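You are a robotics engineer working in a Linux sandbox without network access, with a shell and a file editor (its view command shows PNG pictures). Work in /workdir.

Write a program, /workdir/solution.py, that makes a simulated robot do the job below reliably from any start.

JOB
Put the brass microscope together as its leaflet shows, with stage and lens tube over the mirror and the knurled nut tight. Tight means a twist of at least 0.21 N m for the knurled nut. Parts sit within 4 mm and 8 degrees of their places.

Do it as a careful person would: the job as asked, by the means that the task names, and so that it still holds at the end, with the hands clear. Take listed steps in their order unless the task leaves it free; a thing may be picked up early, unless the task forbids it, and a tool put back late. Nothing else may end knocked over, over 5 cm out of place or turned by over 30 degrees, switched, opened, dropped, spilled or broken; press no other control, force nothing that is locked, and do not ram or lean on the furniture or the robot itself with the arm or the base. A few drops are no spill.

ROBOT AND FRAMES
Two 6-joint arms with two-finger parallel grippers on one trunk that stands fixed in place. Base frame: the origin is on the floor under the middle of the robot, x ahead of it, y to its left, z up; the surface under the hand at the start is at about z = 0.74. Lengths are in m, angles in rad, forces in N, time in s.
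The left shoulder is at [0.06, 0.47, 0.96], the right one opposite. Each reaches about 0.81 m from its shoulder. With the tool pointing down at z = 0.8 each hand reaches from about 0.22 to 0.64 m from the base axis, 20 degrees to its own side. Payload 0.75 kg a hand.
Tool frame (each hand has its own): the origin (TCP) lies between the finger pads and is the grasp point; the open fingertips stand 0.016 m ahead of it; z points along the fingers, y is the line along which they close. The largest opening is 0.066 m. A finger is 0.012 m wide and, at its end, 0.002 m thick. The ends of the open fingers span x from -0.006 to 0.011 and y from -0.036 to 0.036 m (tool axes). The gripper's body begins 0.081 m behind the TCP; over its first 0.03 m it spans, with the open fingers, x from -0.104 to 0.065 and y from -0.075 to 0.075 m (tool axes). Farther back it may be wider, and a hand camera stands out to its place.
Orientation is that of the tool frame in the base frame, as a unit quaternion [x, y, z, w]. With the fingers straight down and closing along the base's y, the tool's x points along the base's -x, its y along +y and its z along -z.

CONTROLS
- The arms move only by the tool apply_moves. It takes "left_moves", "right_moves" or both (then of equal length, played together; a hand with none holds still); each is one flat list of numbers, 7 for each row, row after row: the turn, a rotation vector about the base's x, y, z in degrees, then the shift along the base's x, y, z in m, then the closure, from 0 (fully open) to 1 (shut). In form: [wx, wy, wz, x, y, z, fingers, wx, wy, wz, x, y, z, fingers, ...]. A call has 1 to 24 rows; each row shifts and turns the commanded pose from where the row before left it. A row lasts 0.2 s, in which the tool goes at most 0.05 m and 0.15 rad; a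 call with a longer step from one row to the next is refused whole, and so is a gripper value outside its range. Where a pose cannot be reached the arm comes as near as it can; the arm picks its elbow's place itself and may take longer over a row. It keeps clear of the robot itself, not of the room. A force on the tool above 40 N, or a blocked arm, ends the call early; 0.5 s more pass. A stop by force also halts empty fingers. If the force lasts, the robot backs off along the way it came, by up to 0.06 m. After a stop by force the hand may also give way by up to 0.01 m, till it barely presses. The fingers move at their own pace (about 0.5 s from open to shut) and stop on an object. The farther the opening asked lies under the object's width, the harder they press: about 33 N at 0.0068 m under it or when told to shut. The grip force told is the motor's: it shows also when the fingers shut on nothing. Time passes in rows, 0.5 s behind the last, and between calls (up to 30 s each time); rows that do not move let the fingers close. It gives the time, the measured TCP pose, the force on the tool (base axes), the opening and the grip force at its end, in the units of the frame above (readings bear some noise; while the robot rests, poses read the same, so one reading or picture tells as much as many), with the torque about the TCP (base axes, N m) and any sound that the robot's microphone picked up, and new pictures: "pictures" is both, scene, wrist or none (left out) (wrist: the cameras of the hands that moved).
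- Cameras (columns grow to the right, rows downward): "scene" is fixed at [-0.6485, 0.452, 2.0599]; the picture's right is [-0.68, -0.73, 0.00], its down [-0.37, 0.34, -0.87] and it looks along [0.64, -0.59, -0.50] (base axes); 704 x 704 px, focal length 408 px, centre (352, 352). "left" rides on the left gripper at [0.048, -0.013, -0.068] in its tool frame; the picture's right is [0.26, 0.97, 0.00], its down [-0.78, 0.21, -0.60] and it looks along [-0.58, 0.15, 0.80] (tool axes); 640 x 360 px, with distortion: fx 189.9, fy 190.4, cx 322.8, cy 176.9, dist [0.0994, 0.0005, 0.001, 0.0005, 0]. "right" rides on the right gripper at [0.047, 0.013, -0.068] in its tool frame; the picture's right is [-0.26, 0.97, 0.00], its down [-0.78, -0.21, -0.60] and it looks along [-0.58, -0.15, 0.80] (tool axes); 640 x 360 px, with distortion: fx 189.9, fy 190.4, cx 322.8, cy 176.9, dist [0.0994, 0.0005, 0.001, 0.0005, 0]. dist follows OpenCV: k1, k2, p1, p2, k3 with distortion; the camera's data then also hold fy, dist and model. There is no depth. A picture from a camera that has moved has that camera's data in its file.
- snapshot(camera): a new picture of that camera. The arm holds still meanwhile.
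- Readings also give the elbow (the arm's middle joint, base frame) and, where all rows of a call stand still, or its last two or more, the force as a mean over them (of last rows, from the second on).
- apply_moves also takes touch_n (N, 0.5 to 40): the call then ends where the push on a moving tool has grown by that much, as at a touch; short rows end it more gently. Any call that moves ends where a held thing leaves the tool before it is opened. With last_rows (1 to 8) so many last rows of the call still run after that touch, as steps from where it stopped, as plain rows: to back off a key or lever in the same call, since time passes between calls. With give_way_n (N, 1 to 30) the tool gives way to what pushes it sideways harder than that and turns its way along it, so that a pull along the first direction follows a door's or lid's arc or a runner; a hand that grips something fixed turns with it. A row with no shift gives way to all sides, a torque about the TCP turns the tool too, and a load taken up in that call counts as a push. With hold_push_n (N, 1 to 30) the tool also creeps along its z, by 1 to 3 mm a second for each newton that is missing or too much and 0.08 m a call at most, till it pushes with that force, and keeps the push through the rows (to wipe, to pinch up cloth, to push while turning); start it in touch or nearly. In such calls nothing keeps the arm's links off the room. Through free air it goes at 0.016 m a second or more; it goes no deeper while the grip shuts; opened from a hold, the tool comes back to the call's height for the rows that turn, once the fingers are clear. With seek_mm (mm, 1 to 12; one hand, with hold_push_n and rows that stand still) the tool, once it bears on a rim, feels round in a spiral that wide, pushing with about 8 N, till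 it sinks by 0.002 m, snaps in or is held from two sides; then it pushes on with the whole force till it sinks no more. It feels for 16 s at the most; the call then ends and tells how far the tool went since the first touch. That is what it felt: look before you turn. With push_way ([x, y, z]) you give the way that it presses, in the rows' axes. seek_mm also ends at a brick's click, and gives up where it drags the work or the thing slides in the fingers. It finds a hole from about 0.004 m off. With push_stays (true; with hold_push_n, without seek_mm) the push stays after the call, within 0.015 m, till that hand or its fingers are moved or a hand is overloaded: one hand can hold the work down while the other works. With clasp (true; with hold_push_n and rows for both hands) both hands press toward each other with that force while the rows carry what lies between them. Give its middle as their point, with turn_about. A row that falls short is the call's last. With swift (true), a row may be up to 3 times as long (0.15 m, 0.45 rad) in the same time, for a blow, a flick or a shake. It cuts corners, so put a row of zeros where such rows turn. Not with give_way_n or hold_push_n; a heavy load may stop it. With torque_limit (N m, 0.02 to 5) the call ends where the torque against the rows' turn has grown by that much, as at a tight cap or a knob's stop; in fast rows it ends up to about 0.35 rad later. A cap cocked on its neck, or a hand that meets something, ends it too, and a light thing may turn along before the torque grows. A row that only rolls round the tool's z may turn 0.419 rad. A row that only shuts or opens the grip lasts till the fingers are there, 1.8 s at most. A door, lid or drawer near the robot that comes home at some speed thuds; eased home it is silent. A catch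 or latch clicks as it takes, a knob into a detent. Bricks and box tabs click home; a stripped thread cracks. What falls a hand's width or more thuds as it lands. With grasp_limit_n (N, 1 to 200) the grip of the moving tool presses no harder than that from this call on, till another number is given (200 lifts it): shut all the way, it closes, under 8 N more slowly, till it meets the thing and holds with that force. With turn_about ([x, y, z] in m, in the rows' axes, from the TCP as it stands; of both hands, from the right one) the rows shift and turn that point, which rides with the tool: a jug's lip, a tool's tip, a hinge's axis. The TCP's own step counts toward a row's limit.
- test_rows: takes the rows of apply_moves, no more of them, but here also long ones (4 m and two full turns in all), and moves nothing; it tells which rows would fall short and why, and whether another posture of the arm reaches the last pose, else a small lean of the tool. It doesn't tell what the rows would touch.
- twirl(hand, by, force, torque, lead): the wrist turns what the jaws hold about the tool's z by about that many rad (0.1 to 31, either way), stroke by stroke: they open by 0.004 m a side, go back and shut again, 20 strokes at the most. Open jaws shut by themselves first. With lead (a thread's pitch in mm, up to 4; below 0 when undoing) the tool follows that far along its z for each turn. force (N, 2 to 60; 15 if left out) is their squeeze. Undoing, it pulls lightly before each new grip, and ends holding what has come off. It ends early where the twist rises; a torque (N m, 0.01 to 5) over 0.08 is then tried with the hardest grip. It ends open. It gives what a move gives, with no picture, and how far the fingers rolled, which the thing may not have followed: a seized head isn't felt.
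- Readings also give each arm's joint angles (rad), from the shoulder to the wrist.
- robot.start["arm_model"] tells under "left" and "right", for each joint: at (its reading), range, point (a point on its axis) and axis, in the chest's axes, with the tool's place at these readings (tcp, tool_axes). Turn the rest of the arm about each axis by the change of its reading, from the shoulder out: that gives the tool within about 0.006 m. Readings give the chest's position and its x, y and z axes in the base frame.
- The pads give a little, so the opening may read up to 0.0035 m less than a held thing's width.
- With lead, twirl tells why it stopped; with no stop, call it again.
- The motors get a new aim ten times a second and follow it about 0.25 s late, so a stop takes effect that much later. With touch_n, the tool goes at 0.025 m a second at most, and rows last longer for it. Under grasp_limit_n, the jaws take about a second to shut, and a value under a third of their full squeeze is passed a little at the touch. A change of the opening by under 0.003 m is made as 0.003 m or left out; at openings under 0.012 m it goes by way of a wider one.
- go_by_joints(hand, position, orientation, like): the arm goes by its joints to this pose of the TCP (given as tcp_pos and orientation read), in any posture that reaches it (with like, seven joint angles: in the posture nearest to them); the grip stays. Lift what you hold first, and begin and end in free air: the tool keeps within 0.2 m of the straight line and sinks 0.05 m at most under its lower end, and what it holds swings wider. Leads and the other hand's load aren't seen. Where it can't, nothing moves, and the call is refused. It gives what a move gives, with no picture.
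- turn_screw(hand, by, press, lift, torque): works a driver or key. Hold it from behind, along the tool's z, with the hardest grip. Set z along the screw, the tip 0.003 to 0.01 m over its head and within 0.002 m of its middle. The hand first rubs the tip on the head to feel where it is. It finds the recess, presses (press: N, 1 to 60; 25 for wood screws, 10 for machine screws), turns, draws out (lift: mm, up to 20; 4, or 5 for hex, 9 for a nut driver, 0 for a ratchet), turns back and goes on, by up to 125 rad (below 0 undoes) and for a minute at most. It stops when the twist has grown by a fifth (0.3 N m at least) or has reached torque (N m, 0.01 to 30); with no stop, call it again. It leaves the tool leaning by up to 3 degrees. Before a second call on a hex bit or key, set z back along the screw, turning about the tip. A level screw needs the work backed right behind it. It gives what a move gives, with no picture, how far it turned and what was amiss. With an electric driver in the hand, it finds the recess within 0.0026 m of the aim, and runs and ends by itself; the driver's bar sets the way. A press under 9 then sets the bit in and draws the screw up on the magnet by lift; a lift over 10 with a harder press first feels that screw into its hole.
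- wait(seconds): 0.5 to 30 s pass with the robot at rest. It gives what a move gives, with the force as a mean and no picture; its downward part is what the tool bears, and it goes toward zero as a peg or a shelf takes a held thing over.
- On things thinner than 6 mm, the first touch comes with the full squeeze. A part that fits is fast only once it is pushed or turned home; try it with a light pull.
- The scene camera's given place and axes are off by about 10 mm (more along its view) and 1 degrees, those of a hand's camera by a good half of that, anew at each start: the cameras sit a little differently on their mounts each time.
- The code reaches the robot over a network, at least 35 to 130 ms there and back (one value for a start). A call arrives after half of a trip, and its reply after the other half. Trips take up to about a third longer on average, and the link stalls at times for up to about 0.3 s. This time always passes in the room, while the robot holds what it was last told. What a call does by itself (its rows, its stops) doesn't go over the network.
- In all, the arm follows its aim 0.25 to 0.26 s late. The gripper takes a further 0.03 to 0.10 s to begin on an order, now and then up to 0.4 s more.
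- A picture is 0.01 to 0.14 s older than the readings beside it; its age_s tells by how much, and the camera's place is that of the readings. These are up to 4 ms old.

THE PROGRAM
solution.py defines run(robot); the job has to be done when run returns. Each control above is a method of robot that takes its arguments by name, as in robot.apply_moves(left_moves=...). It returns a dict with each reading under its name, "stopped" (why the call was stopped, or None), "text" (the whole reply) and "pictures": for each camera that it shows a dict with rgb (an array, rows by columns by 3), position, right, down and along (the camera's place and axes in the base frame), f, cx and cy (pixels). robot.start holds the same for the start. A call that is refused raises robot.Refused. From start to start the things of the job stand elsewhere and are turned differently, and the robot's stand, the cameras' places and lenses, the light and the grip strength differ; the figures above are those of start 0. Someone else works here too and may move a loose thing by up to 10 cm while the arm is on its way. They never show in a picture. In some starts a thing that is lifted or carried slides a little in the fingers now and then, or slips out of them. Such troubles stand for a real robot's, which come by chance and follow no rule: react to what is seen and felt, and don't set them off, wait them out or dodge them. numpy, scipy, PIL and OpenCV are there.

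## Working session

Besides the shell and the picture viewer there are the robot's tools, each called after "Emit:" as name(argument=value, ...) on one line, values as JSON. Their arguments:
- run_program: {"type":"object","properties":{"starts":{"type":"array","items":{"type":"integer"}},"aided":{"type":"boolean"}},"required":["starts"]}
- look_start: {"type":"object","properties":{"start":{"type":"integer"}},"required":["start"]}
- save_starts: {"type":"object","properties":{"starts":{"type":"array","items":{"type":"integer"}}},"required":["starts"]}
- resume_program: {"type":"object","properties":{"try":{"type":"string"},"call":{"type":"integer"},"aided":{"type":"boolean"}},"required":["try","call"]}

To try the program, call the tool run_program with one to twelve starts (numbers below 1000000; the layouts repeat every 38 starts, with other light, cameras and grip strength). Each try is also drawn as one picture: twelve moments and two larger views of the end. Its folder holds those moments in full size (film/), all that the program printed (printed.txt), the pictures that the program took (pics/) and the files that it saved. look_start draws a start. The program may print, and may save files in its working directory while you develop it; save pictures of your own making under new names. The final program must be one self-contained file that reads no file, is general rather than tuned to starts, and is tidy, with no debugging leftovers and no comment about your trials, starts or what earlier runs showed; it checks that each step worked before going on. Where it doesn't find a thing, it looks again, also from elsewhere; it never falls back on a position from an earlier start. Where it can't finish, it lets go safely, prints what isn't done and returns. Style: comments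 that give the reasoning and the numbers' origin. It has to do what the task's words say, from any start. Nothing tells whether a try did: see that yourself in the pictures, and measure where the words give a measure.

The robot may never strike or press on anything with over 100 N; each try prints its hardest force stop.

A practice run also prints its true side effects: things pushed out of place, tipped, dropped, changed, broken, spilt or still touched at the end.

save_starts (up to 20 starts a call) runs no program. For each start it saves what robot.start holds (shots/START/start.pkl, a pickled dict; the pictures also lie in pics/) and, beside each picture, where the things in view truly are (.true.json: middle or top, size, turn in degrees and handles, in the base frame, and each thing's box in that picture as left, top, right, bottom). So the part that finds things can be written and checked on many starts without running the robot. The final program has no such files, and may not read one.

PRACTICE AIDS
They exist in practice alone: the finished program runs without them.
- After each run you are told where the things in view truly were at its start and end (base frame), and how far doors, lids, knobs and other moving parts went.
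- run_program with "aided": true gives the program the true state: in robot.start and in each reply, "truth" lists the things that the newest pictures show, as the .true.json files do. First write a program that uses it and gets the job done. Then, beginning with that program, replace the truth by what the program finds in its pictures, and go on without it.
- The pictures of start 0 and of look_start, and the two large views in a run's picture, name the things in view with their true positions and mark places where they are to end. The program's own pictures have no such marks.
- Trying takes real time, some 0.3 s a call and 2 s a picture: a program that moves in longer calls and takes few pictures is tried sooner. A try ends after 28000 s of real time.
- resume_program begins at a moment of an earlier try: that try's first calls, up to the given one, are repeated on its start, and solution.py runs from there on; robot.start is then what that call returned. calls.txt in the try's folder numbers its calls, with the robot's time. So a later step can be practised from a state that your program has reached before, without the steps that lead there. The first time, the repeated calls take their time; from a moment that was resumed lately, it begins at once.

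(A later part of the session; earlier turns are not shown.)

```bash
cd /workdir; cat src/k_job.py
```

```text
# ------------------------------------------------------------------ the job
GRIP_FORCE = 30  # N
PACE = 4 * MM  # a step on the way into a hole
# N m beyond the wrist's friction. The job asks for 0.21, and the readings waver by about 0.06.
TWIST = 0.32
PITCH = 1.25 * MM
STROKE = 240 * DEG  # the knurl has twelve flats, so each stroke meets them as the last one left them
OVER_NUT = 19 * MM  # this much above their grip, the fingertips are 1 cm clear of the nut
DRAG = 11  # N, the foot's friction on the table
ANY_TURN = np.inf
# The fingertips round either upright of the mirror's yoke, in the foot's frame. At this lean the
# fingers pass 5 mm under the stage and over the foot, and the camera stays 1 cm above the table.
YOKE_GRIPS = [pose(aimed(60 * DEG, side * np.pi / 2), np.array([OPTICAL_AXIS, side * 15, 25.5]) * MM) @ shift(*-FINGERTIP)
              for side in (1, -1)]
YOKE_OPENING = 32 * MM  # an upright is 11.4 mm wide, and 20 degrees take it 6 mm aside


class Job(Sight):
    def __init__(self, robot):
        super().__init__(robot)
        self.foot_placed = self.tight = self.mirror_seen = False
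        self.moves = collections.Counter()
        self.twists = []  # what the nut has held against in each stroke

    def fetch(self, move):
        hand, name, hold, belief = move.hand, move.name, move.grip.hold, self.belief
        tool = move.start.place @ move.grip.tool
        grip = inv(belief.place(name)) @ tool
        self.go(hand, raised(tool, self.scene().lift_for(name)), hold.opening)
        for height, tolerance in ((15 * MM, 2.5 * MM), (0, 1.2 * MM)):
            self.look(hand, name)
            if norm((belief.place(name) @ grip - tool)[:3, 3]) > 12 * MM:
                raise Trouble(f"the {name} has been moved")
            off = hand.steer(raised(belief.place(name) @ grip, height), tolerance)
        if norm(off[:2]) > 4 * MM or off[2] > 5.5 * MM:
            raise Trouble(f"the fingers didn't get round the {name}", name)
        if hold.pinch[2] < 6 * MM:
            # A plate is thinner than the hand's height is sure.
            hand.sink(belief.place(name) @ grip)
        elif off[2] > 1.5 * MM:
            # The fingertips may stand on the table, and would stick there.
            hand.relax()
        hand.shut(GRIP_FORCE)
        if not min(each.width for each in PARTS[name].holds) - 5 * MM < hand.gap < hold.width + 4 * MM:
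            hand.set_gap(hold.opening)
            raise Trouble(f"the fingers missed the {name}", name)
        hand.holds, hand.hold = name, hold
        belief.hang(name, hand.side)
        # The pads bring the part to their middle and square it up.
        belief.loosen(name, in_pads(belief.local[name], (2, 0.7, 8 if hold.risk else 2), (0.5, 2, 0.5)))
        self.look(hand)

    def lift(self, hand):
        if hand.low:
            hand.rise(self.scene().lift_for(hand.holds))
            self.look(hand)

    def release(self, hand, onto):
        name, belief = hand.holds, self.belief
        hand.holds = None
        if onto is None:
            self.stand(name, belief.place(name))
        else:
            belief.hang(name, onto)
            belief.loosen(name, spread(1.5 * DEG, 1 * MM))
        hand.set_gap(hand.hold.opening)
        hand.rise(self.scene().lift_for(name) if name == "foot" else HOVER)
        self.look(hand, name)

    def slide(self, hand, goal):
        """Drag the foot over the table bit by bit, as long as the post stays between the pads."""
        belief, force, lead = self.belief, DRAG, hand.lead
        for _ in range(12):
            before = belief.place("foot")
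            hand.drag(goal @ inv(belief.local["foot"]), force, lead)
            belief.loosen("foot", in_pads(belief.local["foot"], (1, 1, 2), (2, 0.3, 2)))
            belief.know(None, "foot", belief.place("foot") @ shift(z=TABLE - belief.place("foot")[2, 3]), ANY_TURN, (np.inf, np.inf, MM))
            self.look(hand)
            left, gone = (norm((belief.place("foot") - place)[:2, 3]) for place in (goal, before))
            crept = norm(apply(inv(belief.local["foot"]), FINGERTIP - (0, 0, PARTS["foot"].holds[0].depth))[:2])
            print('   drag', len(self.robot.log), f'left {left*1000:.1f} gone {gone*1000:.1f} crept {crept*1000:.1f} force {force}', self.robot.true('foot')) #DBG
            if left < 16 * MM or crept > 4.5 * MM:
                break
            if gone < 10 * MM:
                force = min(force + 3, 2 * DRAG)
        hand.relax()
        self.release(hand, None)

    def set_down(self, hand, place):
        name, belief = hand.holds, self.belief
        self.lift(hand)
        self.go(hand, raised(place, 30 * MM) @ inv(belief.local[name]))
        self.look(hand)
        tool = place @ inv(belief.local[name])
        hand.steer(raised(tool, 5 * MM), 2.5 * MM)
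        hand.sink(tool, tool[2, 3] + 4 * MM)
        self.release(hand, None)

    def insert(self, hand, base, seat):
        """Let the held part down into its seat, a pose in the base's frame."""
        name, belief = hand.holds, self.belief
        part, holder = PARTS[name], "block" if base == "block" else "foot"

        def off():
            return change_from(belief.place(base) @ seat, belief.place(name))[3:]

        def tool(height, aim=(0, 0, 0)):
            return belief.place(base) @ seat @ pose(rot(z=aim[2]), (*aim[:2], height)) @ inv(belief.local[name])

        if norm(off()[:2]) < 3 * MM and off()[2] < part.snug - 3 * MM:
            hand.steer(tool(off()[2]), point=belief.local[name][:3, 3])
        else:
            self.lift(hand)
            self.go(hand, tool(part.travel + ABOVE_ENTRY))
            self.look(hand, holder)
            if norm(hand.steer(tool(part.travel + 21 * MM), 2.5 * MM, belief.local[name][:3, 3])) > 12 * MM:
                raise Trouble(f"the {name} didn't get over its place")
            # A joint's friction turns with its way, so the hand runs true only after a few equal steps.
            for level in (14 * MM, 6 * MM):
                for _ in range(8):
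                    if off()[2] > part.travel + level:
                        hand.step(tool(off()[2]), tool(off()[2] - PACE))
                        print('     pre', len(self.robot.log), off() * 1000 - (0, 0, part.travel * 1000), hand.lag * 1000) #DBG
                if level > 10 * MM:
                    self.look(hand, holder)
        aim = last = np.zeros(3)
        stalls, push, grip = 0, PACE, belief.local[name]
        for _ in range(90):
            height = off()[2]
            if norm(off()[:2]) > 9 * MM or height < -THREAD - 2 * MM:
                raise Trouble(f"the {name} has missed its place")
            hand.step(tool(height, last), tool(height, aim), push=push)
            sunk, inside, last = height - off()[2], off()[2] < part.snug - 3 * MM, aim
            print('     ', len(self.robot.log), stalls, off() * 1000, aim * 1000, 'push %.1f' % (push * 1000)) #DBG
            # Some 3 N on a rim, and 6 N in the hole.
            push = np.clip(push + 0.6 * (PACE * (1 + 0.5 * inside) - sunk), 2 * MM, (20 if inside else 10) * MM)
            if sunk > 0.8 * MM:
                if inside:
                    belief.know(base, name, seat @ shift(z=off()[2]), ANY_TURN, (0.5 * MM, 0.5 * MM, np.inf))
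                    aim = last = np.zeros(3)
                    stalls = 0
                continue
            if height < 3 * MM and push > 7 * MM:
                break
            if stalls % 10 == 2:
                if abs(height - part.snug) < 2.5 * MM:
                    belief.know(base, name, seat @ shift(z=part.snug), ANY_TURN, (np.inf, np.inf, 0.5 * MM))
                self.look(hand)
                if not inside and np.arccos(min(1, grip[:3, 2] @ belief.local[name][:3, 2])) > 5 * DEG:
                    raise Trouble(f"the {name} has tipped between the pads")
            # It stands on a rim: rub to and fro over the hole's likely place, ever wider, and rock a square hole.
            reach = 0.45 * MM * np.sqrt(stalls)
            aim = np.array([reach * np.cos(2.4 * stalls), reach * np.sin(2.4 * stalls), 0 if part.round else 2 * DEG * np.sin(1.3 * stalls)])
            stalls += 1
            if stalls > 35:
                break
        if off()[2] > 3 * MM:
            raise Trouble(f"the {name} didn't go in")
        hand.relax()
        self.release(hand, holder)

    def carry_out(self, move):
        hand, name, belief = move.hand, move.name, self.belief
        # A round part was planned for as if it stood turned towards the hand.
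        end = move.end.place @ inv(move.start.place) @ belief.place(name)
        base = {"seat": PARTS[name].base, "block": "block", "table": None}[move.onto]
        seat = inv(belief.place(base)) @ end
        if move.onto == "seat":
            seat = shift(*(PARTS[name].seat - PARTS[base].seat)[:3, 3]) @ about(2, heading(seat))
        if not hand.holds:
            self.fetch(move)
        if name == "foot":
            self.slide(hand, end)
        elif base is None:
            self.set_down(hand, end)
        else:
            self.insert(hand, base, seat)

    def thread_left(self):
        return self.belief.between("foot", "nut")[0][2, 3] - PARTS["nut"].seat[2, 3] + THREAD

    def over_nut(self, hand, roll):
        """The tool with the pads' middle on the screw, and its last joint `roll` clockwise from the middle of its range."""
        tool = self.belief.place("foot") @ shift(z=self.belief.between("foot", "nut")[0][2, 3]) @ TURNING_GRIP.tool
        return tool @ about(2, roll - hand.roll_angle(hand.joints_for(tool))) @ shift(-PAD_MIDDLE)

    def take_nut(self, hand):
        """Turn back above the nut, where the hand's drift does no harm, and come down on it; returns the wrist's friction."""
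        hand.roll(-STROKE / 2 - 0.15 - hand.roll_angle(hand.joints))
        friction = np.median([hand.wind(0.03) for _ in range(5)])
        self.look(hand, "nut")
        if norm((self.over_nut(hand, -STROKE / 2) - hand.place)[:2, 3]) > 12 * MM:
            raise Trouble("the foot has been moved")
        hand.steer(raised(self.over_nut(hand, -STROKE / 2), 9 * MM), 1.5 * MM)
        self.look(hand)
        off = hand.steer(self.over_nut(hand, -STROKE / 2))
        print('   round nut', len(self.robot.log), off * 1000, 'left %.1f' % (self.thread_left() * 1000), 'friction %.2f' % friction, self.robot.true('nut'), self.robot.true('foot')) #DBG
        if norm(off[:2]) > 3 * MM or not -4 * MM < off[2] < 5.5 * MM:
            raise Trouble("the fingers didn't get round the nut")
        return friction

    def stroke(self, hand):
        """One stroke with the hardest grip; returns the greatest twist that the nut held against.

        Once the nut bears, the twist grows by about 0.015 N m a degree, and from about 0.45 N m
        on the foot turns along. So the last millimetre of the thread goes in small steps."""
        belief, friction = self.belief, self.take_nut(hand)
        lead, start = hand.lead, hand.roll_angle(hand.joints)
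        hand.shut(200)
        # The pads give by up to 3.5 mm.
        if not -4.5 * MM < hand.gap - TURNING_GRIP.hold.width < 4 * MM:
            raise Trouble("the fingers missed the nut", "nut")
        gap, axis, left, twists = hand.gap, apply(hand.place, (PAD_MIDDLE, 0, 0)), self.thread_left(), [0.0, 0.0]
        while hand.roll_angle(hand.command_joints) < STROKE / 2 - 0.01 and np.mean(twists[-2:]) < TWIST and len(twists) < 120:
            step = 0.035 if max(twists[-2:]) > 0.12 else 0.1 if left < 1.7 * MM else STROKE / 6
            twists.append(hand.wind(min(step, STROKE / 2 - hand.roll_angle(hand.command_joints))) - friction)
            drift = apply(hand.place, (PAD_MIDDLE, 0, 0)) - axis
            # From the knurl's corners to its flats the opening shrinks by 1 mm; any more, and the nut is leaving the pads.
            if hand.halted or hand.gap < gap - 1.6 * MM or norm(drift[:2]) > 5 * MM:
                break
        print('      stroke', len(self.robot.log), 'turned %.0f' % ((hand.roll_angle(hand.joints) - start) / DEG), np.array(twists[2:][-12:]), 'gap %.1f>%.1f' % (gap * 1000, hand.gap * 1000), 'drift', drift * 1000, self.robot.true('nut'), self.robot.true('foot')) #DBG
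        # With the lead that it had before, the hand stays put when it lets go.
        hand.play(straight(hand.command, moved(hand.reading, lead))[1:])
        hand.set_gap(TURNING_GRIP.hold.opening)
        hand.rise(OVER_NUT)
        down = np.clip(PITCH * (hand.roll_angle(hand.joints) - start) / (2 * np.pi), 0, max(0, left))
        belief.local["nut"] = belief.local["nut"] @ shift(z=-down)
        belief.loosen("nut", spread(0.3 * DEG, np.array([0.2, 0.2, 0.3]) * MM))
        belief.loosen("foot", on_level(belief.place("foot"), 1 * DEG, 1 * MM, 0, 0))
        return np.convolve(twists, (0.5, 0.5)).max()

    def tighten(self):
        belief, scene = self.belief, self.scene()
        hand = max(self.hands.values(), key=lambda hand: scene.turning_room(hand, belief.place("foot")))
        self.go(hand, raised(self.over_nut(hand, 0), HOVER), TURNING_GRIP.hold.opening)
        self.look(hand, "nut")
        hand.steer(raised(self.over_nut(hand, 0), OVER_NUT), 2 * MM)
        # The thread takes nine full strokes.
        for _ in range(20):
            self.twists.append(self.stroke(hand))
            # A weak grip may slip a little short of the aim; that will do if it shows again and again.
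            self.tight = self.twists[-1] >= TWIST or sum(twist > 0.8 * TWIST for twist in self.twists) > 2
            if self.tight:
                break
        hand.rise(HOVER - OVER_NUT)
        self.look(hand, "nut")
        self.tight = self.tight and self.thread_left() < 2 * MM
        if not self.tight:
            raise Trouble("the nut doesn't get tight")

    def mirror_turn(self):
        """How far the mirror is turned on its peg, by views in under the stage; None if they don't agree."""
        belief, turns = self.belief, []
        for hand in self.hands.values():
            foot = belief.place("foot")
            side = heading(foot) + np.sign(apply(inv(foot), hand.arm.shoulder)[1]) * np.radians([45, 115])
            for tool in self.viewpoints(hand, apply(foot, PARTS["mirror"].seat[:3, 3]), 3, np.sort(side), (0.15, 0.2), (0.14, 0.18)):
                self.go(hand, tool, FULL_GAP)
                view = self.picture(hand)
                if self.register(view):
                    fit = self.fit(view, "mirror", spread(np.array([0.5, 0.5, 12]) * DEG, 0.2 * MM))
                    print('     side view', len(self.robot.log), hand.side, f'{fit.score:.2f} {fit.count} {heading(inv(belief.place("foot")) @ view.camera @ fit.place) / DEG:.1f}', self.robot.true('mirror'), self.robot.true('foot')) #DBG
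                    if fit.score > self.GOOD and fit.count > 50:
                        turns.append(heading(inv(belief.place("foot")) @ view.camera @ fit.place))
        if len(turns) > 1 and np.sum(np.abs(turns - np.median(turns)) < 3 * DEG) > len(turns) / 2:
            return np.median(turns)
        return None

    def pinch_yoke(self, error):
        """Pinch one upright of the mirror's yoke into line; `error` is the turn that such a pinch is expected to leave."""
        belief, scene, back = self.belief, self.scene().but(mirror=shift(z=-1)), shift(z=-50 * MM)
        choices = [(scene.strain(hand, belief.place("foot") @ grip @ back, HOVER), hand, grip)
                   for hand in self.hands.values() for grip in YOKE_GRIPS
                   if all(scene.clearance(hand, hand.joints_for(tool), YOKE_OPENING) > 2 * MM
                          for tool in straight(belief.place("foot") @ grip, belief.place("foot") @ grip @ back))]
        cost, hand, grip = min(choices, key=lambda choice: choice[0], default=(np.inf, None, None))
        if cost == np.inf:
            raise Hopeless("no hand reaches the mirror to turn it back")
        # The upright stands 18.3 mm from the peg.
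        grip = shift(18.3 * MM * error * np.sign(grip[1, 3])) @ grip
        self.go(hand, raised(belief.place("foot") @ grip @ back, 5 * MM), YOKE_OPENING)
        try:
            for short in (back, shift(z=-20 * MM)):
                self.look(hand)
                hand.steer(belief.place("foot") @ grip @ short, 2 * MM, stride=6 * MM)
            self.look(hand)
            if norm(hand.steer(belief.place("foot") @ grip, 0.8 * MM, FINGERTIP, 5 * MM)) < 5 * MM:
                hand.shut(8)
        finally:
            hand.set_gap(YOKE_OPENING)
            hand.steer(belief.place("foot") @ grip @ back, 3 * MM, stride=6 * MM)

    def square_mirror(self):
        """A jolt can turn the mirror on its peg. Tells whether it was seen to stand right."""
        turn, error = self.mirror_turn(), 0
        for _ in range(4):
            if turn is None or abs(turn) < 4.5 * DEG:
                break
            self.pinch_yoke(error)
            turn = self.mirror_turn()
            error += 0.6 * np.clip(turn or 0, -8 * DEG, 8 * DEG)
        print('   mirror turn', len(self.robot.log), turn and turn / DEG, self.robot.true('mirror'), self.robot.true('foot')) #DBG
        return turn is not None and abs(turn) < 8 * DEG

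    def undone(self):
        scene = self.scene()
        return [name for name in ORDER if not scene.seated(name)]

    def inspect(self):
        """Look at the finished microscope afresh from several sides; tells whether all is in place."""
        belief = self.belief
        hand = min(self.hands.values(), key=lambda hand: norm(hand.arm.shoulder - belief.place("foot")[:3, 3]))
        for name in ORDER[1:]:
            belief.loosen(name, spread(1.5 * DEG, 1 * MM))
        self.tour(hand, apply(belief.place("foot"), (0.04, 0, 0)), 3)
        print('INSPECT', len(self.robot.log), *[f'{name[:3]} {change_from(self.scene().seat_of(name), belief.place(name)) * U}\n' for name in ORDER], dict(self.misses)) #DBG
        self.mind_misses(2)
        if self.undone():
            return False
        self.robot.tag = 'square' #DBG
        self.mirror_seen = self.square_mirror()
        return True

    def choose(self, due, scene):
        """The next move towards seating this part, or None."""
        for hand in self.hands.values():
            if hand.holds:
                return scene.plan(due) if hand.holds == due else scene.relay(hand.holds, list(scene.takes(hand.holds)))
        move = None
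        # The foot can be slid only while its post is bare.
        if not self.foot_placed and self.moves["foot"] < 5 and due in ORDER[:2]:
            move = scene.plan_foot()
            self.foot_placed = move is None
        move = move or scene.plan(due)
        return move and scene.with_foresight(move, [name for name in ORDER if self.moves[name] < 3])

    def advance(self):
        """Do the next thing; False when nothing is left."""
        self.mind_misses(4)
        if not self.covered and self.scene().seated("stage"):
            # From now on the mirror can only turn on its peg; that is seen to last.
            self.covered.add("mirror")
            self.misses["mirror"] = 0
            self.belief.add("mirror", "foot", PARTS["mirror"].seat, np.zeros((6, 6)))
        due = next(iter(self.undone()), None)
        if not self.tight and due in ("tube", "eyepiece", None) and not any(hand.holds for hand in self.hands.values()):
            self.robot.tag = 'tighten' #DBG
            self.tighten()
            return True
        if due is None:
            self.robot.tag = 'inspect' #DBG
            return not self.inspect()
        move = self.choose(due, self.scene()) or self.choose(due, self.scene().but(-5 * MM))
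        if move is None or self.moves[move.name] > 9:
            raise Hopeless(f"no hand can bring the {due} to its place")
        self.moves[move.name] += 1
        self.robot.tag = move.name #DBG
        print('MOVE', len(self.robot.log), move.hand.side, move.name, move.onto, f'lean {lean_of(move.end.place @ move.grip.tool) / DEG:.0f}', difference(move.start.place, move.end.place) * U) #DBG
        move.hand.tried.append((move.name, move.grip))
        self.carry_out(move)
        move.hand.tried.pop()
        self.confirmed.clear()
        print('  rests', change_from(self.scene().seat_of(move.name), self.belief.place(move.name)) * U if move.onto == 'seat' else difference(move.end.place, self.belief.place(move.name)) * U, self.robot.true(move.name)) #DBG
        return True

    def back_off(self, hand):
        """Take a hand up and away from what it was at."""
        if hand.holds == "foot":
            self.release(hand, None)
        elif hand.holds:
            self.lift(hand)
        elif hand.low:
            hand.set_gap(min(FULL_GAP, max(hand.gap + 8 * MM, 34 * MM)))
            hand.rise(HOVER)

    def recover(self, trouble):
        """Get clear, and find whatever is in doubt."""
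        belief = self.belief
        for name in trouble.names:
            # What a part sits on may have been moved with it.
            self.doubted |= {name, belief.parent[name]} & set(PARTS)
        for hand in self.hands.values():
            if hand.slipped:
                self.doubted.add(hand.holds)
                belief.hang(hand.holds, None)
                hand.holds = None
        if "foot" in self.doubted:
            self.foot_placed = False
        for hand in self.hands.values():
            self.back_off(hand)
            # A part that is still between the pads, but not as it was taken, is best taken anew.
            if hand.holds in self.doubted:
                self.let_go(hand)
        if self.doubted:
            self.find_again()

    def work(self):
        self.robot.tag = 'survey' #DBG
        self.survey()
        last = None
        for _ in range(20):
            try:
                if last:
                    self.robot.tag = 'recover' #DBG
                    self.recover(last)
                while self.advance():
                    pass
                return
            except Trouble as trouble:
                print('TROUBLE', len(self.robot.log), trouble, *[self.robot.true(name) for name in trouble.names]) #DBG
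                last = trouble
        raise last

    def let_go(self, hand):
        """Put down what the hand holds, on bare table if there is a way, and else just where it is."""
        try:
            self.back_off(hand)
            scene = self.scene()
            move = hand.holds and scene.relay(hand.holds, list(scene.takes(hand.holds)))
            if move:
                self.carry_out(move)
        except Trouble:
            pass
        if hand.holds:
            hand.holds = None
            hand.sink(hand.place, tries=40)
            self.back_off(hand)

    def finish(self):
        """Leave both hands empty and clear of the work."""
        for step in (self.let_go, self.park):
            for hand in self.hands.values():
                try:
                    step(hand)
                except Trouble as trouble:
                    print(f"While taking the hands away, {trouble}.")


def run(robot):
    job = Job(robot)
    try:
        job.work()
        print("The microscope is put together and its nut is tight.")
        if not job.mirror_seen:
            print("The mirror wasn't seen to stand square under the stage.")
    except (Trouble, Hopeless) as trouble:
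        undone = [f"the {name} isn't in place" for name in job.undone()] + ["the nut isn't tight"] * (not job.tight)
        print(f"Stopped because {trouble}. Not done: {'; '.join(undone) or 'the last check'}.")
    finally:
        job.finish()
```

```bash
cd /workdir; cat src/a_math.py src/d_parts.py src/f_belief.py
```

```text
import collections
import contextlib
import functools
import itertools

import cv2
import numpy as np
from scipy import ndimage
from scipy.spatial import ConvexHull
from scipy.spatial.transform import Rotation

MM = 1e-3
DEG = np.pi / 180
UP = np.array([0.0, 0.0, 1.0])


# ------------------------------------------------------------------ poses
# A pose is a 4 x 4 matrix. A small change of a pose is six numbers in the
# pose's own frame: a rotation vector, then a shift.

def rot(x=0.0, y=0.0, z=0.0):
    return cv2.Rodrigues(np.array([x, y, z], float))[0]


def rotvec(matrix):
    return Rotation.from_matrix(matrix[..., :3, :3]).as_rotvec()


def pose(turn=None, at=(0, 0, 0)):
    out = np.eye(4)
    if turn is not None:
        out[:3, :3] = turn
    out[:3, 3] = at
    return out


def shift(x=0.0, y=0.0, z=0.0):
    return pose(at=(x, y, z))


def inv(p):
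    return pose(p[:3, :3].T, -p[:3, :3].T @ p[:3, 3])


def apply(p, points):
    return np.asarray(points) @ p[:3, :3].T + p[:3, 3]


def changed(p, change):
    return p @ pose(rot(*change[:3]), change[3:])


def change_from(a, b):
    step = inv(a) @ b
    return np.r_[rotvec(step), step[:3, 3]]


def difference(a, b):
    """The turn and the shift that take pose a to pose b, along the room's axes."""
    return np.concatenate([rotvec(b[..., :3, :3] @ a[..., :3, :3].swapaxes(-1, -2)), (b - a)[..., :3, 3]], -1)


def moved(p, by):
    return pose(rot(*by[:3]) @ p[:3, :3], p[:3, 3] + by[3:])


def raised(p, height):
    return shift(z=height) @ p


def straight(start, goal, stride=15 * MM, turn=6 * DEG):
    """Poses on the straight way from one pose to another, both included."""
    whole = difference(start, goal)
    count = 2 + int(max(norm(whole[3:]) / stride, norm(whole[:3]) / turn))
    return np.array([moved(start, whole * part) for part in np.linspace(0, 1, count)])


def carry_change(p):
    """The matrix that takes a change in frame a to frame b, for p = a as seen from b."""
    turn = p[:3, :3]
    return np.block([[turn, np.zeros((3, 3))], [np.cross(p[:3, 3], turn.T).T, turn]])


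def spread(turn, move):
    """Covariance of a pose from standard deviations, each one number or three."""
    return np.diag(np.r_[np.broadcast_to(turn, 3), np.broadcast_to(move, 3)] ** 2)


def heading(p):
    return np.arctan2(p[1, 0], p[0, 0])


def wrap(angle):
    return (angle + np.pi) % (2 * np.pi) - np.pi


def norm(v):
    return np.linalg.norm(v, axis=-1)


# ------------------------------------------------------------------ the kit
# All sizes are in mm and were measured in pictures of the parts. A part's frame
# is the one it has in the microscope: z up, x from the post towards the mirror,
# the origin at its lowest level.
TABLE = 0.74
OPTICAL_AXIS = 60.0  # from the post


class Hold:
    """A way to pinch a part: the point between the pads, `depth` behind the fingertips, and the part's width there.

    sides: the headings that the tool's x may have in the part's frame; with none, the pads take
    its two ends. spare: how much wider the fingers open. A hold with some risk will do for moving
    the part about, but not for fitting it."""

    def __init__(self, pinch, depth, width, sides=(0,), risk=0.0, spare=16):
        self.pinch, self.depth, self.sides, self.risk = np.multiply(pinch, MM), depth * MM, np.multiply(sides, DEG), risk
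        self.width, self.opening = width * MM, (width + spare) * MM


class Part:
    """A thing's shape, the ways to hold it and its place in the microscope.

    seat: where its origin ends in the foot's frame. base: the part that takes it.
    travel: how far it goes down to the seat from where it may first touch, and
    from where it fits snugly."""

    def __init__(self, solids, holds=(), seat=(0, 0, 0), base="foot", travel=(0, 0), round=False):
        self.solids, self.body, self.holds, self.round = solids, Body(solids), holds, round
        self.seat, self.base = pose(at=np.multiply(seat, MM)), base
        self.travel, self.snug = np.multiply(travel, MM)
        points = np.vstack([solid.skin(4 * MM) for solid in solids])
        self.points = points[np.unique(np.rint(points / (5 * MM)), axis=0, return_index=True)[1]]
        self.height = points[:, 2].max()
        # For finding it in pictures: points inside, with their materials, and points close round it.
        points = np.random.default_rng(0).uniform(points.min(0) - 9 * MM, points.max(0) + 9 * MM, (20000, 3))
        stuff = self.stuff_at(points)
        solid = np.isin(stuff, (BRASS, BLACK, STEEL, RED))
        self.inside, self.stuff = points[solid][:120], stuff[solid][:120]
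        self.around = points[np.abs(self.body.distance(points) - 7 * MM) < 2 * MM][:200]
        self.outward = self.around - self.points[norm(self.around[:, None] - self.points).argmin(1)]
        self.colour = max((BRASS, BLACK, RED), key=list(self.stuff).count)
        self.rests = self.ways_to_rest(points[solid].mean(0))

    def stuff_at(self, points):
        return np.max([np.where(solid.contains(points), solid.stuff, -1) for solid in self.solids], 0)

    def ways_to_rest(self, centre):
        """Its poses on the table: upright first, then on every other side that has the centre of mass over it."""
        hull, rests = Hull(self.body.corners), [shift(z=TABLE)]
        ends_alike = (self.stuff_at(self.inside * (1, -1, -1) + (0, 0, self.height)) == self.stuff).all()
        for plane in hull.planes[np.argsort(-hull.planes @ np.r_[centre, 1])]:
            up = -plane[:3]
            alike = [abs(rest[2, 2] - up[2]) < 0.2 if self.round else rest[2, :3] @ up > 0.9 for rest in rests]
            if hull.contains(centre + up * (plane @ np.r_[centre, 1])) and not any(alike) and not (ends_alike and up[2] < -0.5):
                turn = rot(y=-np.arccos(np.clip(up[2], -1, 1))) @ rot(z=0 if self.round else -np.arctan2(up[1], up[0]))
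                rests.append(pose(turn, (0, 0, TABLE - plane[3])))
        return rests


def on_swivel(points):
    """The mirror's disc leans by 40 degrees about an axis 32.6 mm above the peg's end."""
    return points @ rot(y=40 * DEG).T + (0, 0, 32.6)


PARTS = {
    "foot": Part([
        Solid(BLACK, slab((-24.1, 22.7), (-49.7, 49.7), 16.9, 4.2, 8, 5.3)),
        *[Solid(BLACK, slab((12.7, 110.3), y, 18.9, 8, 8.8, 5.9)) for y in ((27.2, 50), (-50, -27.2))],
        Solid(BLACK, box((51.2, 68.8), (-30, 30), (0, 4.8))),
        Solid(BRASS, drum(17.8, 4.8, 19.5, OPTICAL_AXIS), drum(6.8, 5.8, 19.5, OPTICAL_AXIS)),
        Solid(BRASS, drum(35.8, 18.9, 20.8)),
        Solid(BRASS, drum(23, 20.8, 60.1)),
        Solid(BRASS, drum(33.5, 60.1, 63.4)),
        Solid(STEEL, np.vstack([square(11.9, 63.4, 130.7), square(7.5, 131.2, 132.6)])),
        Solid(STEEL, lathe((7.5, 132.6), (7.5, 147.7), (5.9, 148.5))),
    ], [Hold((0, 0, 78), 10, 11.9, (0, 90, 180, 270))]),
    "block": Part([
        Solid(RED, box((-85, 85), (-30, 30), (0, 33.5))),
        *[Solid(SHADE, drum(d, 32.5, 33.6, x)) for d, x in ((10, 56), (19.8, 0), (24.9, -55))],
    ]),
    "mirror": Part([
        Solid(BRASS, drum(6.5, 0, 14)),
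        Solid(BRASS, box((-5.7, 5.7), (-19.3, 19.3), (14, 15.6))),
        *[Solid(BRASS, box((-5.7, 5.7), (side * 17.3, side * 19.3), (15.6, 38.4))) for side in (1, -1)],
        Solid(BRASS, on_swivel(drum(33, -2, 2))),
        Solid(ANY, on_swivel(drum(30, 0, 2.2))),
    ], [Hold((0, 0, 30), 11, 38.5, (0, 180)), *[Hold((0, y, 21), 5, 11.4, (90, 270), risk=2) for y in (18.3, -18.3)]],
        seat=(OPTICAL_AXIS, 0, 6), travel=(13.5, 13.5)),
    "stage": Part([
        Solid(BLACK, square(25.5, 0, 17.9), square(12.3, 0, 17.9)),
        Solid(BLACK, box((12.75, 24.1), (-13, 13), (0, 4.4))),
        Solid(BLACK, box((24.1, 92), (-35, 35), (0, 4.5)), drum(15.3, 0, 4.5, OPTICAL_AXIS)),
        *[Solid(STEEL, box((35.4, 74.1), (side * 21.6, side * 26.5), (4.5, 5.6))) for side in (1, -1)],
    ], [Hold((0, 0, 14), 7.5, 25.5, (90, 270)), Hold((1, 0, 11), 9, 25.5, (0, 180), risk=0.5),
        Hold((0, 0, 15), 6.5, 36, (45, 135, 225, 315), risk=0.5),
        # By the plate, with one finger in its hole.
        *[Hold((OPTICAL_AXIS, y, 4), 6, 29.3, (0, 180), risk=3, spare=10) for y in (20.3, -20.3)],
        Hold((78.8, 0, 4), 6, 26.3, (90, 270), risk=3, spare=10)], seat=(0, 0, 63.7), travel=(84.8, 67.5)),
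    "column": Part([
        Solid(BRASS, drum(24.8, 0, 34.3), drum(17.2, 0, 34.3)),
    ], [Hold((0, 0, 20), 11, 24.8), Hold((0, 0, 17), 3, 34.3, (), risk=2, spare=12)], seat=(0, 0, 81.7), travel=(66.8, 49.5), round=True),
    "arm": Part([
        Solid(BRASS, square(25.5, 0, 17.7), square(12.3, 0, 17.7)),
        Solid(BRASS, box((12.75, 44.5), (-6.6, 6.6), (2.6, 14.9))),
        Solid(BRASS, drum(33.8, 0, 24, OPTICAL_AXIS), drum(23.9, 0, 24, OPTICAL_AXIS)),
    ], [Hold((1, 0, 11), 9, 25.5, (0, 180)),
        Hold((OPTICAL_AXIS, 0, 18), 7, 33.8, (0, 25, 50, 130, 155, 180, 205, 230, 310, 335), risk=0.5)],
        seat=(0, 0, 115.8), travel=(32.7, 15.4)),
    # The nut's seat is where it meets the thread.
    "nut": Part([
        Solid(BRASS, drum(29.6, 4.3, 15), drum(7.9, 4.3, 15)),
        Solid(BRASS, drum(16, 0, 4.3), drum(7.9, 0, 4.3)),
    ], [Hold((0, 0, 11), 6.5, 29.6)], seat=(0, 0, 141), travel=(7.5, 7.5), round=True),
    "tube": Part([
        Solid(STEEL, drum(12.2, 0, 16.1)),
        Solid(BRASS, lathe((16.7, 16.1), (23.4, 19.9), (23.4, 56.4))),
        Solid(BLACK, drum(33, 56.4, 60.8)),
        Solid(BRASS, drum(23.4, 60.8, 111), drum(18.8, 81, 111)),
    ], [Hold((0, 0, 90), 12, 23.4), Hold((0, 0, 36), 8, 23.4, risk=2)],
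        seat=(OPTICAL_AXIS, 0, 83.4), base="arm", travel=(56.4, 36.5), round=True),
    "eyepiece": Part([
        Solid(STEEL, drum(17.6, 0, 20.6)),
        Solid(BLACK, drum(26.3, 20.6, 32.3)),
        Solid(STEEL, drum(9.9, 31.3, 32.4)),
    ], [Hold((0, 0, 27), 8, 26.3), Hold((0, 0, 16), 4, 32.4, (), risk=2, spare=12)],
        seat=(OPTICAL_AXIS, 0, 173.8), base="tube", travel=(20.6, 20.6), round=True),
}
PEG_HOLE = shift(56 * MM, 0, 20 * MM)  # where the mirror stands in the block
THREAD = 7.5 * MM  # how far the nut is screwed down
ORDER = ("mirror", "stage", "column", "arm", "nut", "tube", "eyepiece")  # the leaflet's


# ------------------------------------------------------------------ belief
# The tool truly lies some degrees and millimetres from where the motors read it.
# Nearly all of that is a fixed offset in each joint and in the camera's mount;
# what is left (the "slack") changes as the posture does.
JOINT_DOUBT = np.array([1.1, 0.7, 0.8, 2.5, 1.8, 2.2]) * DEG
MOUNT_DOUBT = spread(0.5 * DEG, np.array([3.5, 3.5, 8]) * MM)
SLACK = spread(0.22 * DEG, 1.0 * MM)
SLACK_MEMORY = 2.0  # rad of joint travel


class Belief:
    """Where everything is, as one extended Kalman filter.

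    Each frame hangs on a parent: the room (None), an arm, a tool or the foot. So
    a picture of any known thing also corrects the arm that took it."""

    def __init__(self):
        self.parent, self.local, self.slot = {}, {}, {}
        self.covariance = np.zeros((0, 0))
        self.read, self.offset = {}, {}
        for side in SIDES:
            self.offset[side] = np.zeros(6)
            self.reserve(side + " arm", np.diag(JOINT_DOUBT ** 2))
            self.add(side, side + " arm", np.eye(4), SLACK)
            self.add(side + " camera", side, mount(side), MOUNT_DOUBT)

    def reserve(self, name, covariance):
        if name not in self.slot:
            self.slot[name] = slice(len(self.covariance), len(self.covariance) + 6)
            self.covariance = np.pad(self.covariance, (0, 6))
        slot = self.slot[name]
        self.covariance[slot] = self.covariance[:, slot] = 0
        self.covariance[slot, slot] = covariance

    def add(self, name, parent, local, covariance):
        self.parent[name], self.local[name] = parent, local
        self.reserve(name, covariance)

    def forget(self, name):
        self.parent.pop(name, None)

    def things(self):
        return [name for name in PARTS if name in self.parent]

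    def loosen(self, name, covariance):
        # How a round part is turned about its axis neither shows nor matters.
        counts = [1, 1, not (name in PARTS and PARTS[name].round), 1, 1, 1]
        self.covariance[self.slot[name], self.slot[name]] += covariance * np.outer(counts, counts)

    def set_joints(self, side, joints):
        kept = np.exp(-norm(joints - self.read.get(side, joints)) / SLACK_MEMORY)
        self.read[side] = joints
        self.local[side] = changed(np.eye(4), kept * change_from(np.eye(4), self.local[side]))
        self.covariance[self.slot[side]] *= kept
        self.covariance[:, self.slot[side]] *= kept
        self.loosen(side, (1 - kept ** 2) * SLACK)

    def locate(self, name):
        """A frame's pose in the room, and how it changes with the filter's state."""
        slope = np.zeros((6, len(self.covariance)))
        if name is None:
            return np.eye(4), slope
        if name not in self.parent:
            side = name.split()[0]
            joints = self.read[side] + self.offset[side]
            slope[:, self.slot[name]] = ARMS[side].slopes(joints)
            return ARMS[side].tool(joints), slope
        place, slope = self.locate(self.parent[name])
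        slope = carry_change(inv(self.local[name])) @ slope
        slope[:, self.slot[name]] += np.eye(6)
        return place @ self.local[name], slope

    def place(self, name):
        if name is None:
            return np.eye(4)
        if name not in self.parent:
            side = name.split()[0]
            return ARMS[side].tool(self.read[side] + self.offset[side])
        return self.place(self.parent[name]) @ self.local[name]

    def between(self, frame, name):
        """The pose of `name` in `frame`, and how it changes with the state."""
        (a, a_slope), (b, b_slope) = self.locate(frame), self.locate(name)
        return inv(a) @ b, b_slope - carry_change(inv(b) @ a) @ a_slope

    def doubt(self, frame, name):
        slope = self.between(frame, name)[1]
        return slope @ self.covariance @ slope.T

    def hang(self, name, parent):
        """From now on the thing moves with this parent."""
        self.local[name], slope = self.between(parent, name)
        self.parent[name] = parent
        change = np.eye(len(self.covariance))
        change[self.slot[name]] = slope
        self.covariance = change @ self.covariance @ change.T

    def measure(self, frame, name, information, pull, noise=np.zeros((6, 6))):
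        """Take in a measurement of `name` in `frame`; pull is the information times its difference from the belief."""
        slope = self.between(frame, name)[1]
        across = self.covariance @ slope.T
        gain = across @ np.linalg.inv(np.eye(6) + information @ (slope @ across + noise))
        self.covariance -= gain @ information @ across.T
        self.covariance = (self.covariance + self.covariance.T) / 2
        step = gain @ pull
        for side in SIDES:
            self.offset[side] = self.offset[side] + step[self.slot[side + " arm"]]
        for each in self.parent:
            self.local[each] = changed(self.local[each], step[self.slot[each]])

    def know(self, frame, name, local, turn, move):
        """Take in that `name` has this pose in `frame`, to within these deviations; what is unknown is infinite."""
        information = np.diag(1 / np.diag(spread(turn, move)))
        self.measure(frame, name, information, information @ change_from(self.between(frame, name)[0], local))
```

```bash
cd /workdir; cat src/g_hand.py src/e_arm.py
```

```text
# ------------------------------------------------------------------ moving
class Trouble(Exception):
    """A step didn't work out; `names` are the things whose places are now in doubt."""

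    def __init__(self, what, *names):
        super().__init__(what)
        self.names = names


class Hopeless(Exception):
    """Trying again won't help."""


class Hand:
    """Moves one arm to true poses.

    The joints are soft (about 0.3 N for each millimetre at the tool) and have
    friction, so the command has to lead the tool. Quick moves leave an error of
    several millimetres. Near things the hand goes in short steps, each of which
    takes out most of the last one's error; that holds it to about a millimetre."""
    GAIN = 0.7
    MOST_LEAD = np.array([4 * DEG] * 3 + [12 * MM, 12 * MM, 18 * MM])  # some 5 N on anything in the way
    STIFFNESS = np.array([75, 170, 150, 65, 100, 25])  # N m per rad, from the forces read at a known lead
    HOIST = 1.5 * DEG  # the shoulder's friction: it needs this much more lead to rise than to sink

    def __init__(self, rig, side):
        self.rig, self.belief, self.side, self.arm = rig, rig.belief, side, ARMS[side]
        self.command = None
        self.astray = False  # a row fell short, so the robot's commanded pose is only roughly known
        self.rising = False
        self.low = False  # the fingers, or what they hold, may be next to something
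        self.lag = 0.0  # how far the tool trails its command when it sinks freely
        self.closure = 0.0
        self.holds = self.hold = None  # the part between the fingers, and how it was taken
        self.tried = []  # the parts and grips with which a move went wrong

    def read(self, reply):
        # The TCP's position is told more finely than the joints are.
        self.reading = self.arm.tool(np.delete(reply[self.side + "_joint angles"], 2))
        self.reading[:3, 3] = reply[self.side + "_tcp_pos"]
        self.joints = self.arm.joints(self.reading)
        self.gap = reply[self.side + "_finger_gap"]
        self.twist = self.reading[:3, 2] @ reply[self.side + "_ft_torque"]
        self.belief.set_joints(self.side, self.joints)
        self.halted = bool(reply.get("stopped"))
        if self.command is None or self.halted:
            self.command, self.rising, self.astray = self.reading, False, False
        elif any(key.startswith(self.side) and "reach" in key for key in reply):
            self.astray = True

    @property
    def place(self):
        return self.belief.place(self.side)

    @property
    def lead(self):
        return difference(self.reading, self.command)

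    @property
    def slipped(self):
        return self.holds and self.gap < min(hold.width for hold in PARTS[self.holds].holds) - 5 * MM

    @property
    def command_joints(self):
        return self.arm.joints(self.command)

    def joints_for(self, tool):
        """What the motors read when the tool truly has this pose."""
        return self.arm.joints(tool @ inv(self.belief.local[self.side])) - self.belief.offset[self.side]

    def roll_angle(self, joints):
        """The last joint's angle, clockwise as seen from the wrist."""
        return self.arm.signs[5] * joints[5]

    def hoisted(self, joints, part):
        return self.arm.tool(joints - np.multiply.outer(part, [0, self.HOIST, 0, 0, 0, 0]))

    def play(self, commands, rest=0, picture=False, **options):
        """Send commanded poses as rows, then `rest` rows that stand still."""
        commands, astray = [*commands, *[commands[-1] if len(commands) else self.command] * rest], self.astray
        for first in range(0, len(commands), 24):
            tools = np.array([self.command, *self.arm.within_reach(np.array(commands[first:first + 24]))])
            rows = difference(tools[:-1], tools[1:]) / np.repeat([DEG, 1], 3)
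            rows = np.c_[rows, np.full(len(rows), self.closure)]
            self.command = tools[-1]
            shows = "wrist" if picture and first + 24 >= len(commands) else "none"
            reply = self.rig.call("apply_moves", **{self.side + "_moves": rows.ravel().tolist()}, pictures=shows, **options)
            if reply["stopped"] or self.astray:
                break
        if self.slipped:
            raise Trouble(f"the {self.holds} slipped out of the fingers", self.holds)
        if reply["stopped"] and "torque_limit" not in options:
            raise Trouble(f"the {self.side} hand was stopped: {reply['stopped']}")
        if self.astray and not astray:
            raise Trouble(f"the {self.side} arm didn't reach a pose on its way")
        return reply

    def regain(self):
        """Give the robot a commanded pose that is known again; only for free air."""
        tool, self.astray = self.reading, False
        # If that is refused, steering has to make up for the difference.
        with contextlib.suppress(Trouble):
            self.rig.call("go_by_joints", hand=self.side, position=tool[:3, 3].tolist(),
                          orientation=Rotation.from_matrix(tool[:3, :3]).as_quat().tolist(),
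                          like=np.insert(self.joints, 2, 0).tolist())
            self.command, self.rising = self.reading if self.halted else tool, False

    def follow(self, way, pace=0.035):
        """Go quickly through these closely spaced joint positions, `pace` metres a row."""
        if self.astray:
            self.regain()
        steps = difference(self.arm.tool(way[:-1]), self.arm.tool(way[1:]))
        # A row may turn by 0.15 rad; the move starts and ends gently.
        rows = np.r_[0, np.cumsum(np.maximum(norm(steps[:, 3:]) / pace, norm(steps[:, :3]) / 0.115))]
        speed = np.r_[0.25, 0.6, np.ones(int(rows[-1])), 0.6, 0.25]
        marks = np.r_[0, np.cumsum(speed)] / speed.sum() * rows[-1]
        aims = np.array([np.interp(marks, rows, angles) for angles in way.T]).T
        # The present lead fades on the way, and the shoulder gets its own wherever it has to rise.
        lead = difference(self.arm.tool(aims[0]), self.command)
        commands, hoist = [], 0.0
        for number, (before, aim) in enumerate(zip(aims, aims[1:]), 1):
            hoist = np.clip(hoist + np.clip((before[1] - aim[1]) / DEG, -0.34, 0.34), 0, 1)
            commands.append(moved(self.hoisted(aim, hoist), lead * max(0, 1 - number / 4)))
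        self.rising, self.lag = hoist > 0.5, 0.0
        self.play(commands, rest=2)

    def step(self, aim, onward, gain=GAIN, most_lead=MOST_LEAD, push=None):
        """Move the command on from one true pose to the next, and towards `aim` by a part of the error there.

        With `push`, the height isn't steered: the command lies that much lower than free sinking needs."""
        aim, onward = self.joints_for(np.array([aim, onward]))
        before, self.low = self.reading, True
        lead = difference(self.hoisted(aim, self.rising), self.command) + gain * difference(before, self.arm.tool(aim))
        goal = self.arm.tool(onward)
        climb = (goal - before)[2, 3]
        self.rising = push is None and climb > (-1.5 * MM if self.rising else 4 * MM)
        lead = np.clip(lead, -most_lead, most_lead)
        if push is not None:
            lead[5] = -climb - self.lag - push
        self.play(straight(self.command, moved(self.hoisted(onward, self.rising), lead), 5 * MM, 1.5 * DEG)[1:])
        if push is None and (before - self.reading)[2, 3] > 2.5 * MM:
            self.lag += 0.6 * ((self.reading - self.command)[2, 3] - self.lag)

    def steer(self, goal, tolerance=1.2 * MM, point=(0, 0, 0), stride=10 * MM, tries=8, **options):
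        """Straight to a true pose nearby, till `point` of the tool's frame is within `tolerance` sideways."""
        way = straight(self.place, goal, stride, 10 * DEG)
        for aim, onward in zip(way, way[1:]):
            self.step(aim, onward, **options)
        for _ in range(tries):
            off = apply(goal, point) - apply(self.place, point)
            # Friction in the shoulder makes the height the least exact, and the hardest to win back.
            if max(norm(off[:2]), -off[2] / 1.5, off[2] / 3.5, norm(difference(self.place, goal)[:3]) / 12) < tolerance:
                break
            self.step(goal, goal, **options)
        return apply(self.place, point) - apply(goal, point)

    def sink(self, tool, lowest=np.inf, tries=8):
        """Down along the upright through this true pose till something bears the hand, and at least to this height."""
        for _ in range(tries):
            height = self.place[2, 3]
            self.step(tool, tool, push=8 * MM)
            if height - self.place[2, 3] < 0.8 * MM and height < lowest:
                break
        self.relax()

    def relax(self):
        self.step(self.place, self.place, push=0)

    def rise(self, height):
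        """Straight up, slowly at first while the fingers may still be next to something."""
        start = self.place
        marks = [0, *np.arange(5 * MM, min(height, 20 * MM), 7 * MM), *np.arange(30 * MM, height, 20 * MM), height]
        for low, high in zip(marks, marks[1:]):
            self.step(raised(start, low), raised(start, high))
        for _ in range(4):
            if (self.place - start)[2, 3] > height - 5 * MM:
                break
            self.step(raised(start, height), raised(start, height))
        self.low = False

    def drag(self, goal, force, lead):
        """Pull something heavy up to 30 mm towards a true pose, and go back to the `lead` that puts no load on it.

        Each joint leads by its share of the force."""
        way = straight(self.place, goal, 5 * MM, 1.5 * DEG)[:7]
        pull = force * (goal - self.place)[:3, 3] / norm((goal - self.place)[:3, 3])
        commands = [self.command]
        for tool, joints in zip(way, self.joints_for(way)):
            torques = self.arm.slopes(joints)[3:].T @ tool[:3, :3].T @ pull
            commands += [*straight(commands[-1], moved(self.arm.tool(joints + torques / self.STIFFNESS), lead), 8 * MM)[1:]]
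        self.play(commands[1:], rest=1)
        self.play(straight(self.command, moved(self.reading, lead), 10 * MM)[1:])

    def roll(self, angle):
        """Turn quickly about the tool's own axis; such a row may have 0.419 rad."""
        self.play(self.command @ about(2, np.linspace(0, angle, 2 + int(abs(angle) / 0.4))[1:]), rest=1)

    def wind(self, angle):
        """Turn clockwise about the pads' middle; returns the twist that this took, with the wrist's own friction."""
        turns = about(2, np.linspace(0, angle, 2 + int(angle / 0.14))[1:])
        self.play(self.command @ shift(PAD_MIDDLE) @ turns @ shift(-PAD_MIDDLE), rest=1, torque_limit=0.25)
        return -self.twist

    def set_gap(self, gap, **options):
        self.closure = float(np.clip(1 - gap / FULL_GAP, 0, 1))
        self.play([], rest=2, **options)

    def shut(self, force):
        self.set_gap(0, grasp_limit_n=force)
        self.play([], rest=3)


class Rig:
    """The robot, and what is believed about it and the parts."""

    def __init__(self, robot):
        self.robot = robot
        self.belief = Belief()
        self.hands = {side: Hand(self, side) for side in SIDES}
        for hand in self.hands.values():
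            hand.read(robot.start)

    def call(self, name, **arguments):
        try:
            reply = getattr(self.robot, name)(**arguments)
        except self.robot.Refused as refusal:
            raise Trouble(f"a move was refused ({refusal})") from None
        for hand in self.hands.values():
            hand.read(reply)
        return reply

    def picture(self, hand):
        view = View(hand.play([], rest=1, picture=True)["pictures"][hand.side])
        view.side, view.joints, view.gap = hand.side, hand.joints, round(hand.gap / MM)
        return view


# ------------------------------------------------------------------ the robot
SIDES = ("left", "right")
FULL_GAP = 66 * MM
FINGERTIP = np.array([2.0, 0, 15.5]) * MM  # the middle between the fingers' ends, in the tool frame
PAD_MIDDLE = 2.5 * MM  # along the tool's x
FIELD = np.array([1.35, 0.85])  # half of a hand camera's picture, per unit of depth


def mount(side):
    """The hand camera in the tool frame, as it is meant to sit."""
    s = 1 if side == "left" else -1
    axes = [[0.2564 * s, -0.7757, -0.5766], [0.9666, 0.206 * s, 0.1527 * s], [0, -0.5965, 0.8026]]
    return pose(Rotation.from_matrix(axes).as_matrix(), (0.0475, -0.0127 * s, -0.068))


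@functools.lru_cache
def fingers(gap_mm):
    """Both fingers' blades, then their roots, in the tool frame; measured in the hand's pictures."""
    blade = np.vstack([box((-1.9, 8.2), (0, 1.8), [15.2]), box((-16.9, 17.5), (3, 17), [-28])])
    root = np.vstack([box((-17.4, 18), (2.5, 18), [-26]), box([40], (4, 26), [-50]), box((-24, 40), (4, 26), [-72])])
    return [Solid(BLACK, (piece + (0, gap_mm / 2, 0)) * (1, side, 1)) for piece in (blade, root) for side in (1, -1)]


@functools.lru_cache
def jaws(gap_mm):
    return Body(fingers(gap_mm))


# The fingers' rail, the camera, the bracket at the back and the wrist in the tool frame, measured in
# the other hand's pictures; then the forearm as seen from the wrist.
PALM = Body([Solid(BLACK, box((-29, 29), (-76, 76), (-114, -78))),
             Solid(BLACK, box((27, 67), (-30, 30), (-102, -66))),
             Solid(BLACK, np.vstack([box((-106, -27), (-38, 38), [-101]), box((-128, -27), (-38, 38), (-160, -130))])),
             Solid(BLACK, box((-45, 45), (-45, 45), (-240, -111)))])
FOREARM = Body([Solid(BLACK, box((-300, 0), (-45, 45), (-45, 45)))])


def about(axis, angle):
    """Turns about x, y or z (0, 1, 2) by each of these angles."""
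    i, j = (axis + 1) % 3, (axis + 2) % 3
    out = np.zeros(np.shape(angle) + (4, 4)) + np.eye(4)
    out[..., i, i] = out[..., j, j] = np.cos(angle)
    out[..., j, i], out[..., i, j] = np.sin(angle), -np.sin(angle)
    return out


class Arm:
    """The six joints that move, with the lengths and ranges of the robot's arm_model."""
    AXES = (2, 1, 1, 0, 1, 0)
    UPPER, FOREARM, HAND = np.array([0.06, 0, 0.3]), 0.3, 0.19975
    LINKS = (np.eye(4), pose(rot(y=-np.pi / 2), UPPER), shift(FOREARM), np.eye(4), np.eye(4),
             pose(rot(y=np.pi / 2), (HAND, 0, 0)))
    STOPS = np.array([[-3.04, -1.8, 0.33, -3.04, -1.8, -3.04], [3.04, 1.21, 3.09, 3.04, 2.19, 3.04]])
    # For planning: clear of the stops, of a stretched elbow and of a straight wrist.
    LOW = np.array([-2.9, -1.7, 0.55, -2.9, 0.3, -2.95])
    HIGH = np.array([2.9, 1.19, 2.9, 2.9, 2.1, 2.95])
    PLATFORM = (0.14, 0.80)  # x and z of its upper front edge, from where test_rows reports the robot's body

    def __init__(self, side):
        s = -1 if side == "left" else 1
        self.signs = np.array([s, 1, 1, s, 1, s])
        self.shoulder = np.array([0.06, -0.47 * s, 0.96])

    def frames(self, joints):
        """Each joint's frame, and last the tool's."""
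        frames = [pose(at=self.shoulder)]
        for number, (axis, link) in enumerate(zip(self.AXES, self.LINKS)):
            frames.append(frames[-1] @ about(axis, self.signs[number] * joints[..., number]) @ link)
        return frames

    def tool(self, joints):
        return self.frames(joints)[-1]

    def slopes(self, joints):
        """The change of the tool's pose for each joint's turn."""
        *frames, tool = self.frames(joints)
        return np.array([carry_change(inv(tool) @ frame)[:, axis] for frame, axis in zip(frames, self.AXES)]).T * self.signs

    def joints(self, tool):
        """The joints for one tool pose or many; a pose out of reach gives a stretched elbow."""
        wrist = tool[..., :3, 3] - self.HAND * tool[..., :3, 2] - self.shoulder
        upper, crank = norm(self.UPPER), np.arctan2(self.UPPER[0], self.UPPER[2])
        bend = np.arccos(np.clip((norm(wrist) ** 2 - upper ** 2 - self.FOREARM ** 2) / (2 * upper * self.FOREARM), -1, 1))
        swing = np.arctan2(wrist[..., 1], wrist[..., 0])
        lift = (np.arctan2(norm(wrist[..., :2]), wrist[..., 2]) - crank
                - np.arctan2(self.FOREARM * np.sin(bend), upper + self.FOREARM * np.cos(bend)))
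        rest = about(1, np.pi / 2 - lift - bend - crank) @ about(2, -swing) @ tool @ about(1, -np.pi / 2)
        return self.signs * np.stack([swing, lift, bend + crank, np.arctan2(rest[..., 1, 0], -rest[..., 2, 0]),
                                      np.arccos(np.clip(rest[..., 0, 0], -1, 1)),
                                      np.arctan2(rest[..., 0, 1], rest[..., 0, 2])], -1)

    def within_reach(self, tools):
        return self.tool(np.clip(self.joints(tools), *self.STOPS))

    def lifted(self, joints, heights):
        """The joints with the tool raised by each height, and drawn in where it would get out of reach."""
        tools = np.array([raised(self.tool(joints), height) for height in heights])
        wrists = tools[:, :3, 3] - self.HAND * tools[:, :3, 2] - self.shoulder
        reach = np.sqrt(max(0.57, norm(wrists[0])) ** 2 - wrists[:, 2:] ** 2)
        tools[:, :2, 3] -= wrists[:, :2] * np.maximum(0, 1 - reach / norm(wrists[:, :2])[:, None])
        return np.clip(self.joints(tools), np.minimum(self.LOW, joints), np.maximum(self.HIGH, joints))

    def room(self, joints):
        """The least angle left to any joint; below zero the pose is out of reach."""
        return np.minimum(joints - self.LOW, self.HIGH - joints).min(-1)

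    def off_platform(self, joints):
        """The robot keeps its hands 4 cm from its own platform; the distance to that, less the command's usual lead."""
        corners = apply(self.tool(joints), np.vstack([PALM.corners, jaws(round(FULL_GAP / MM)).corners]))
        return norm(np.maximum(0, corners[:, ::2] - self.PLATFORM)).min() - 0.05


ARMS = {side: Arm(side) for side in SIDES}
```

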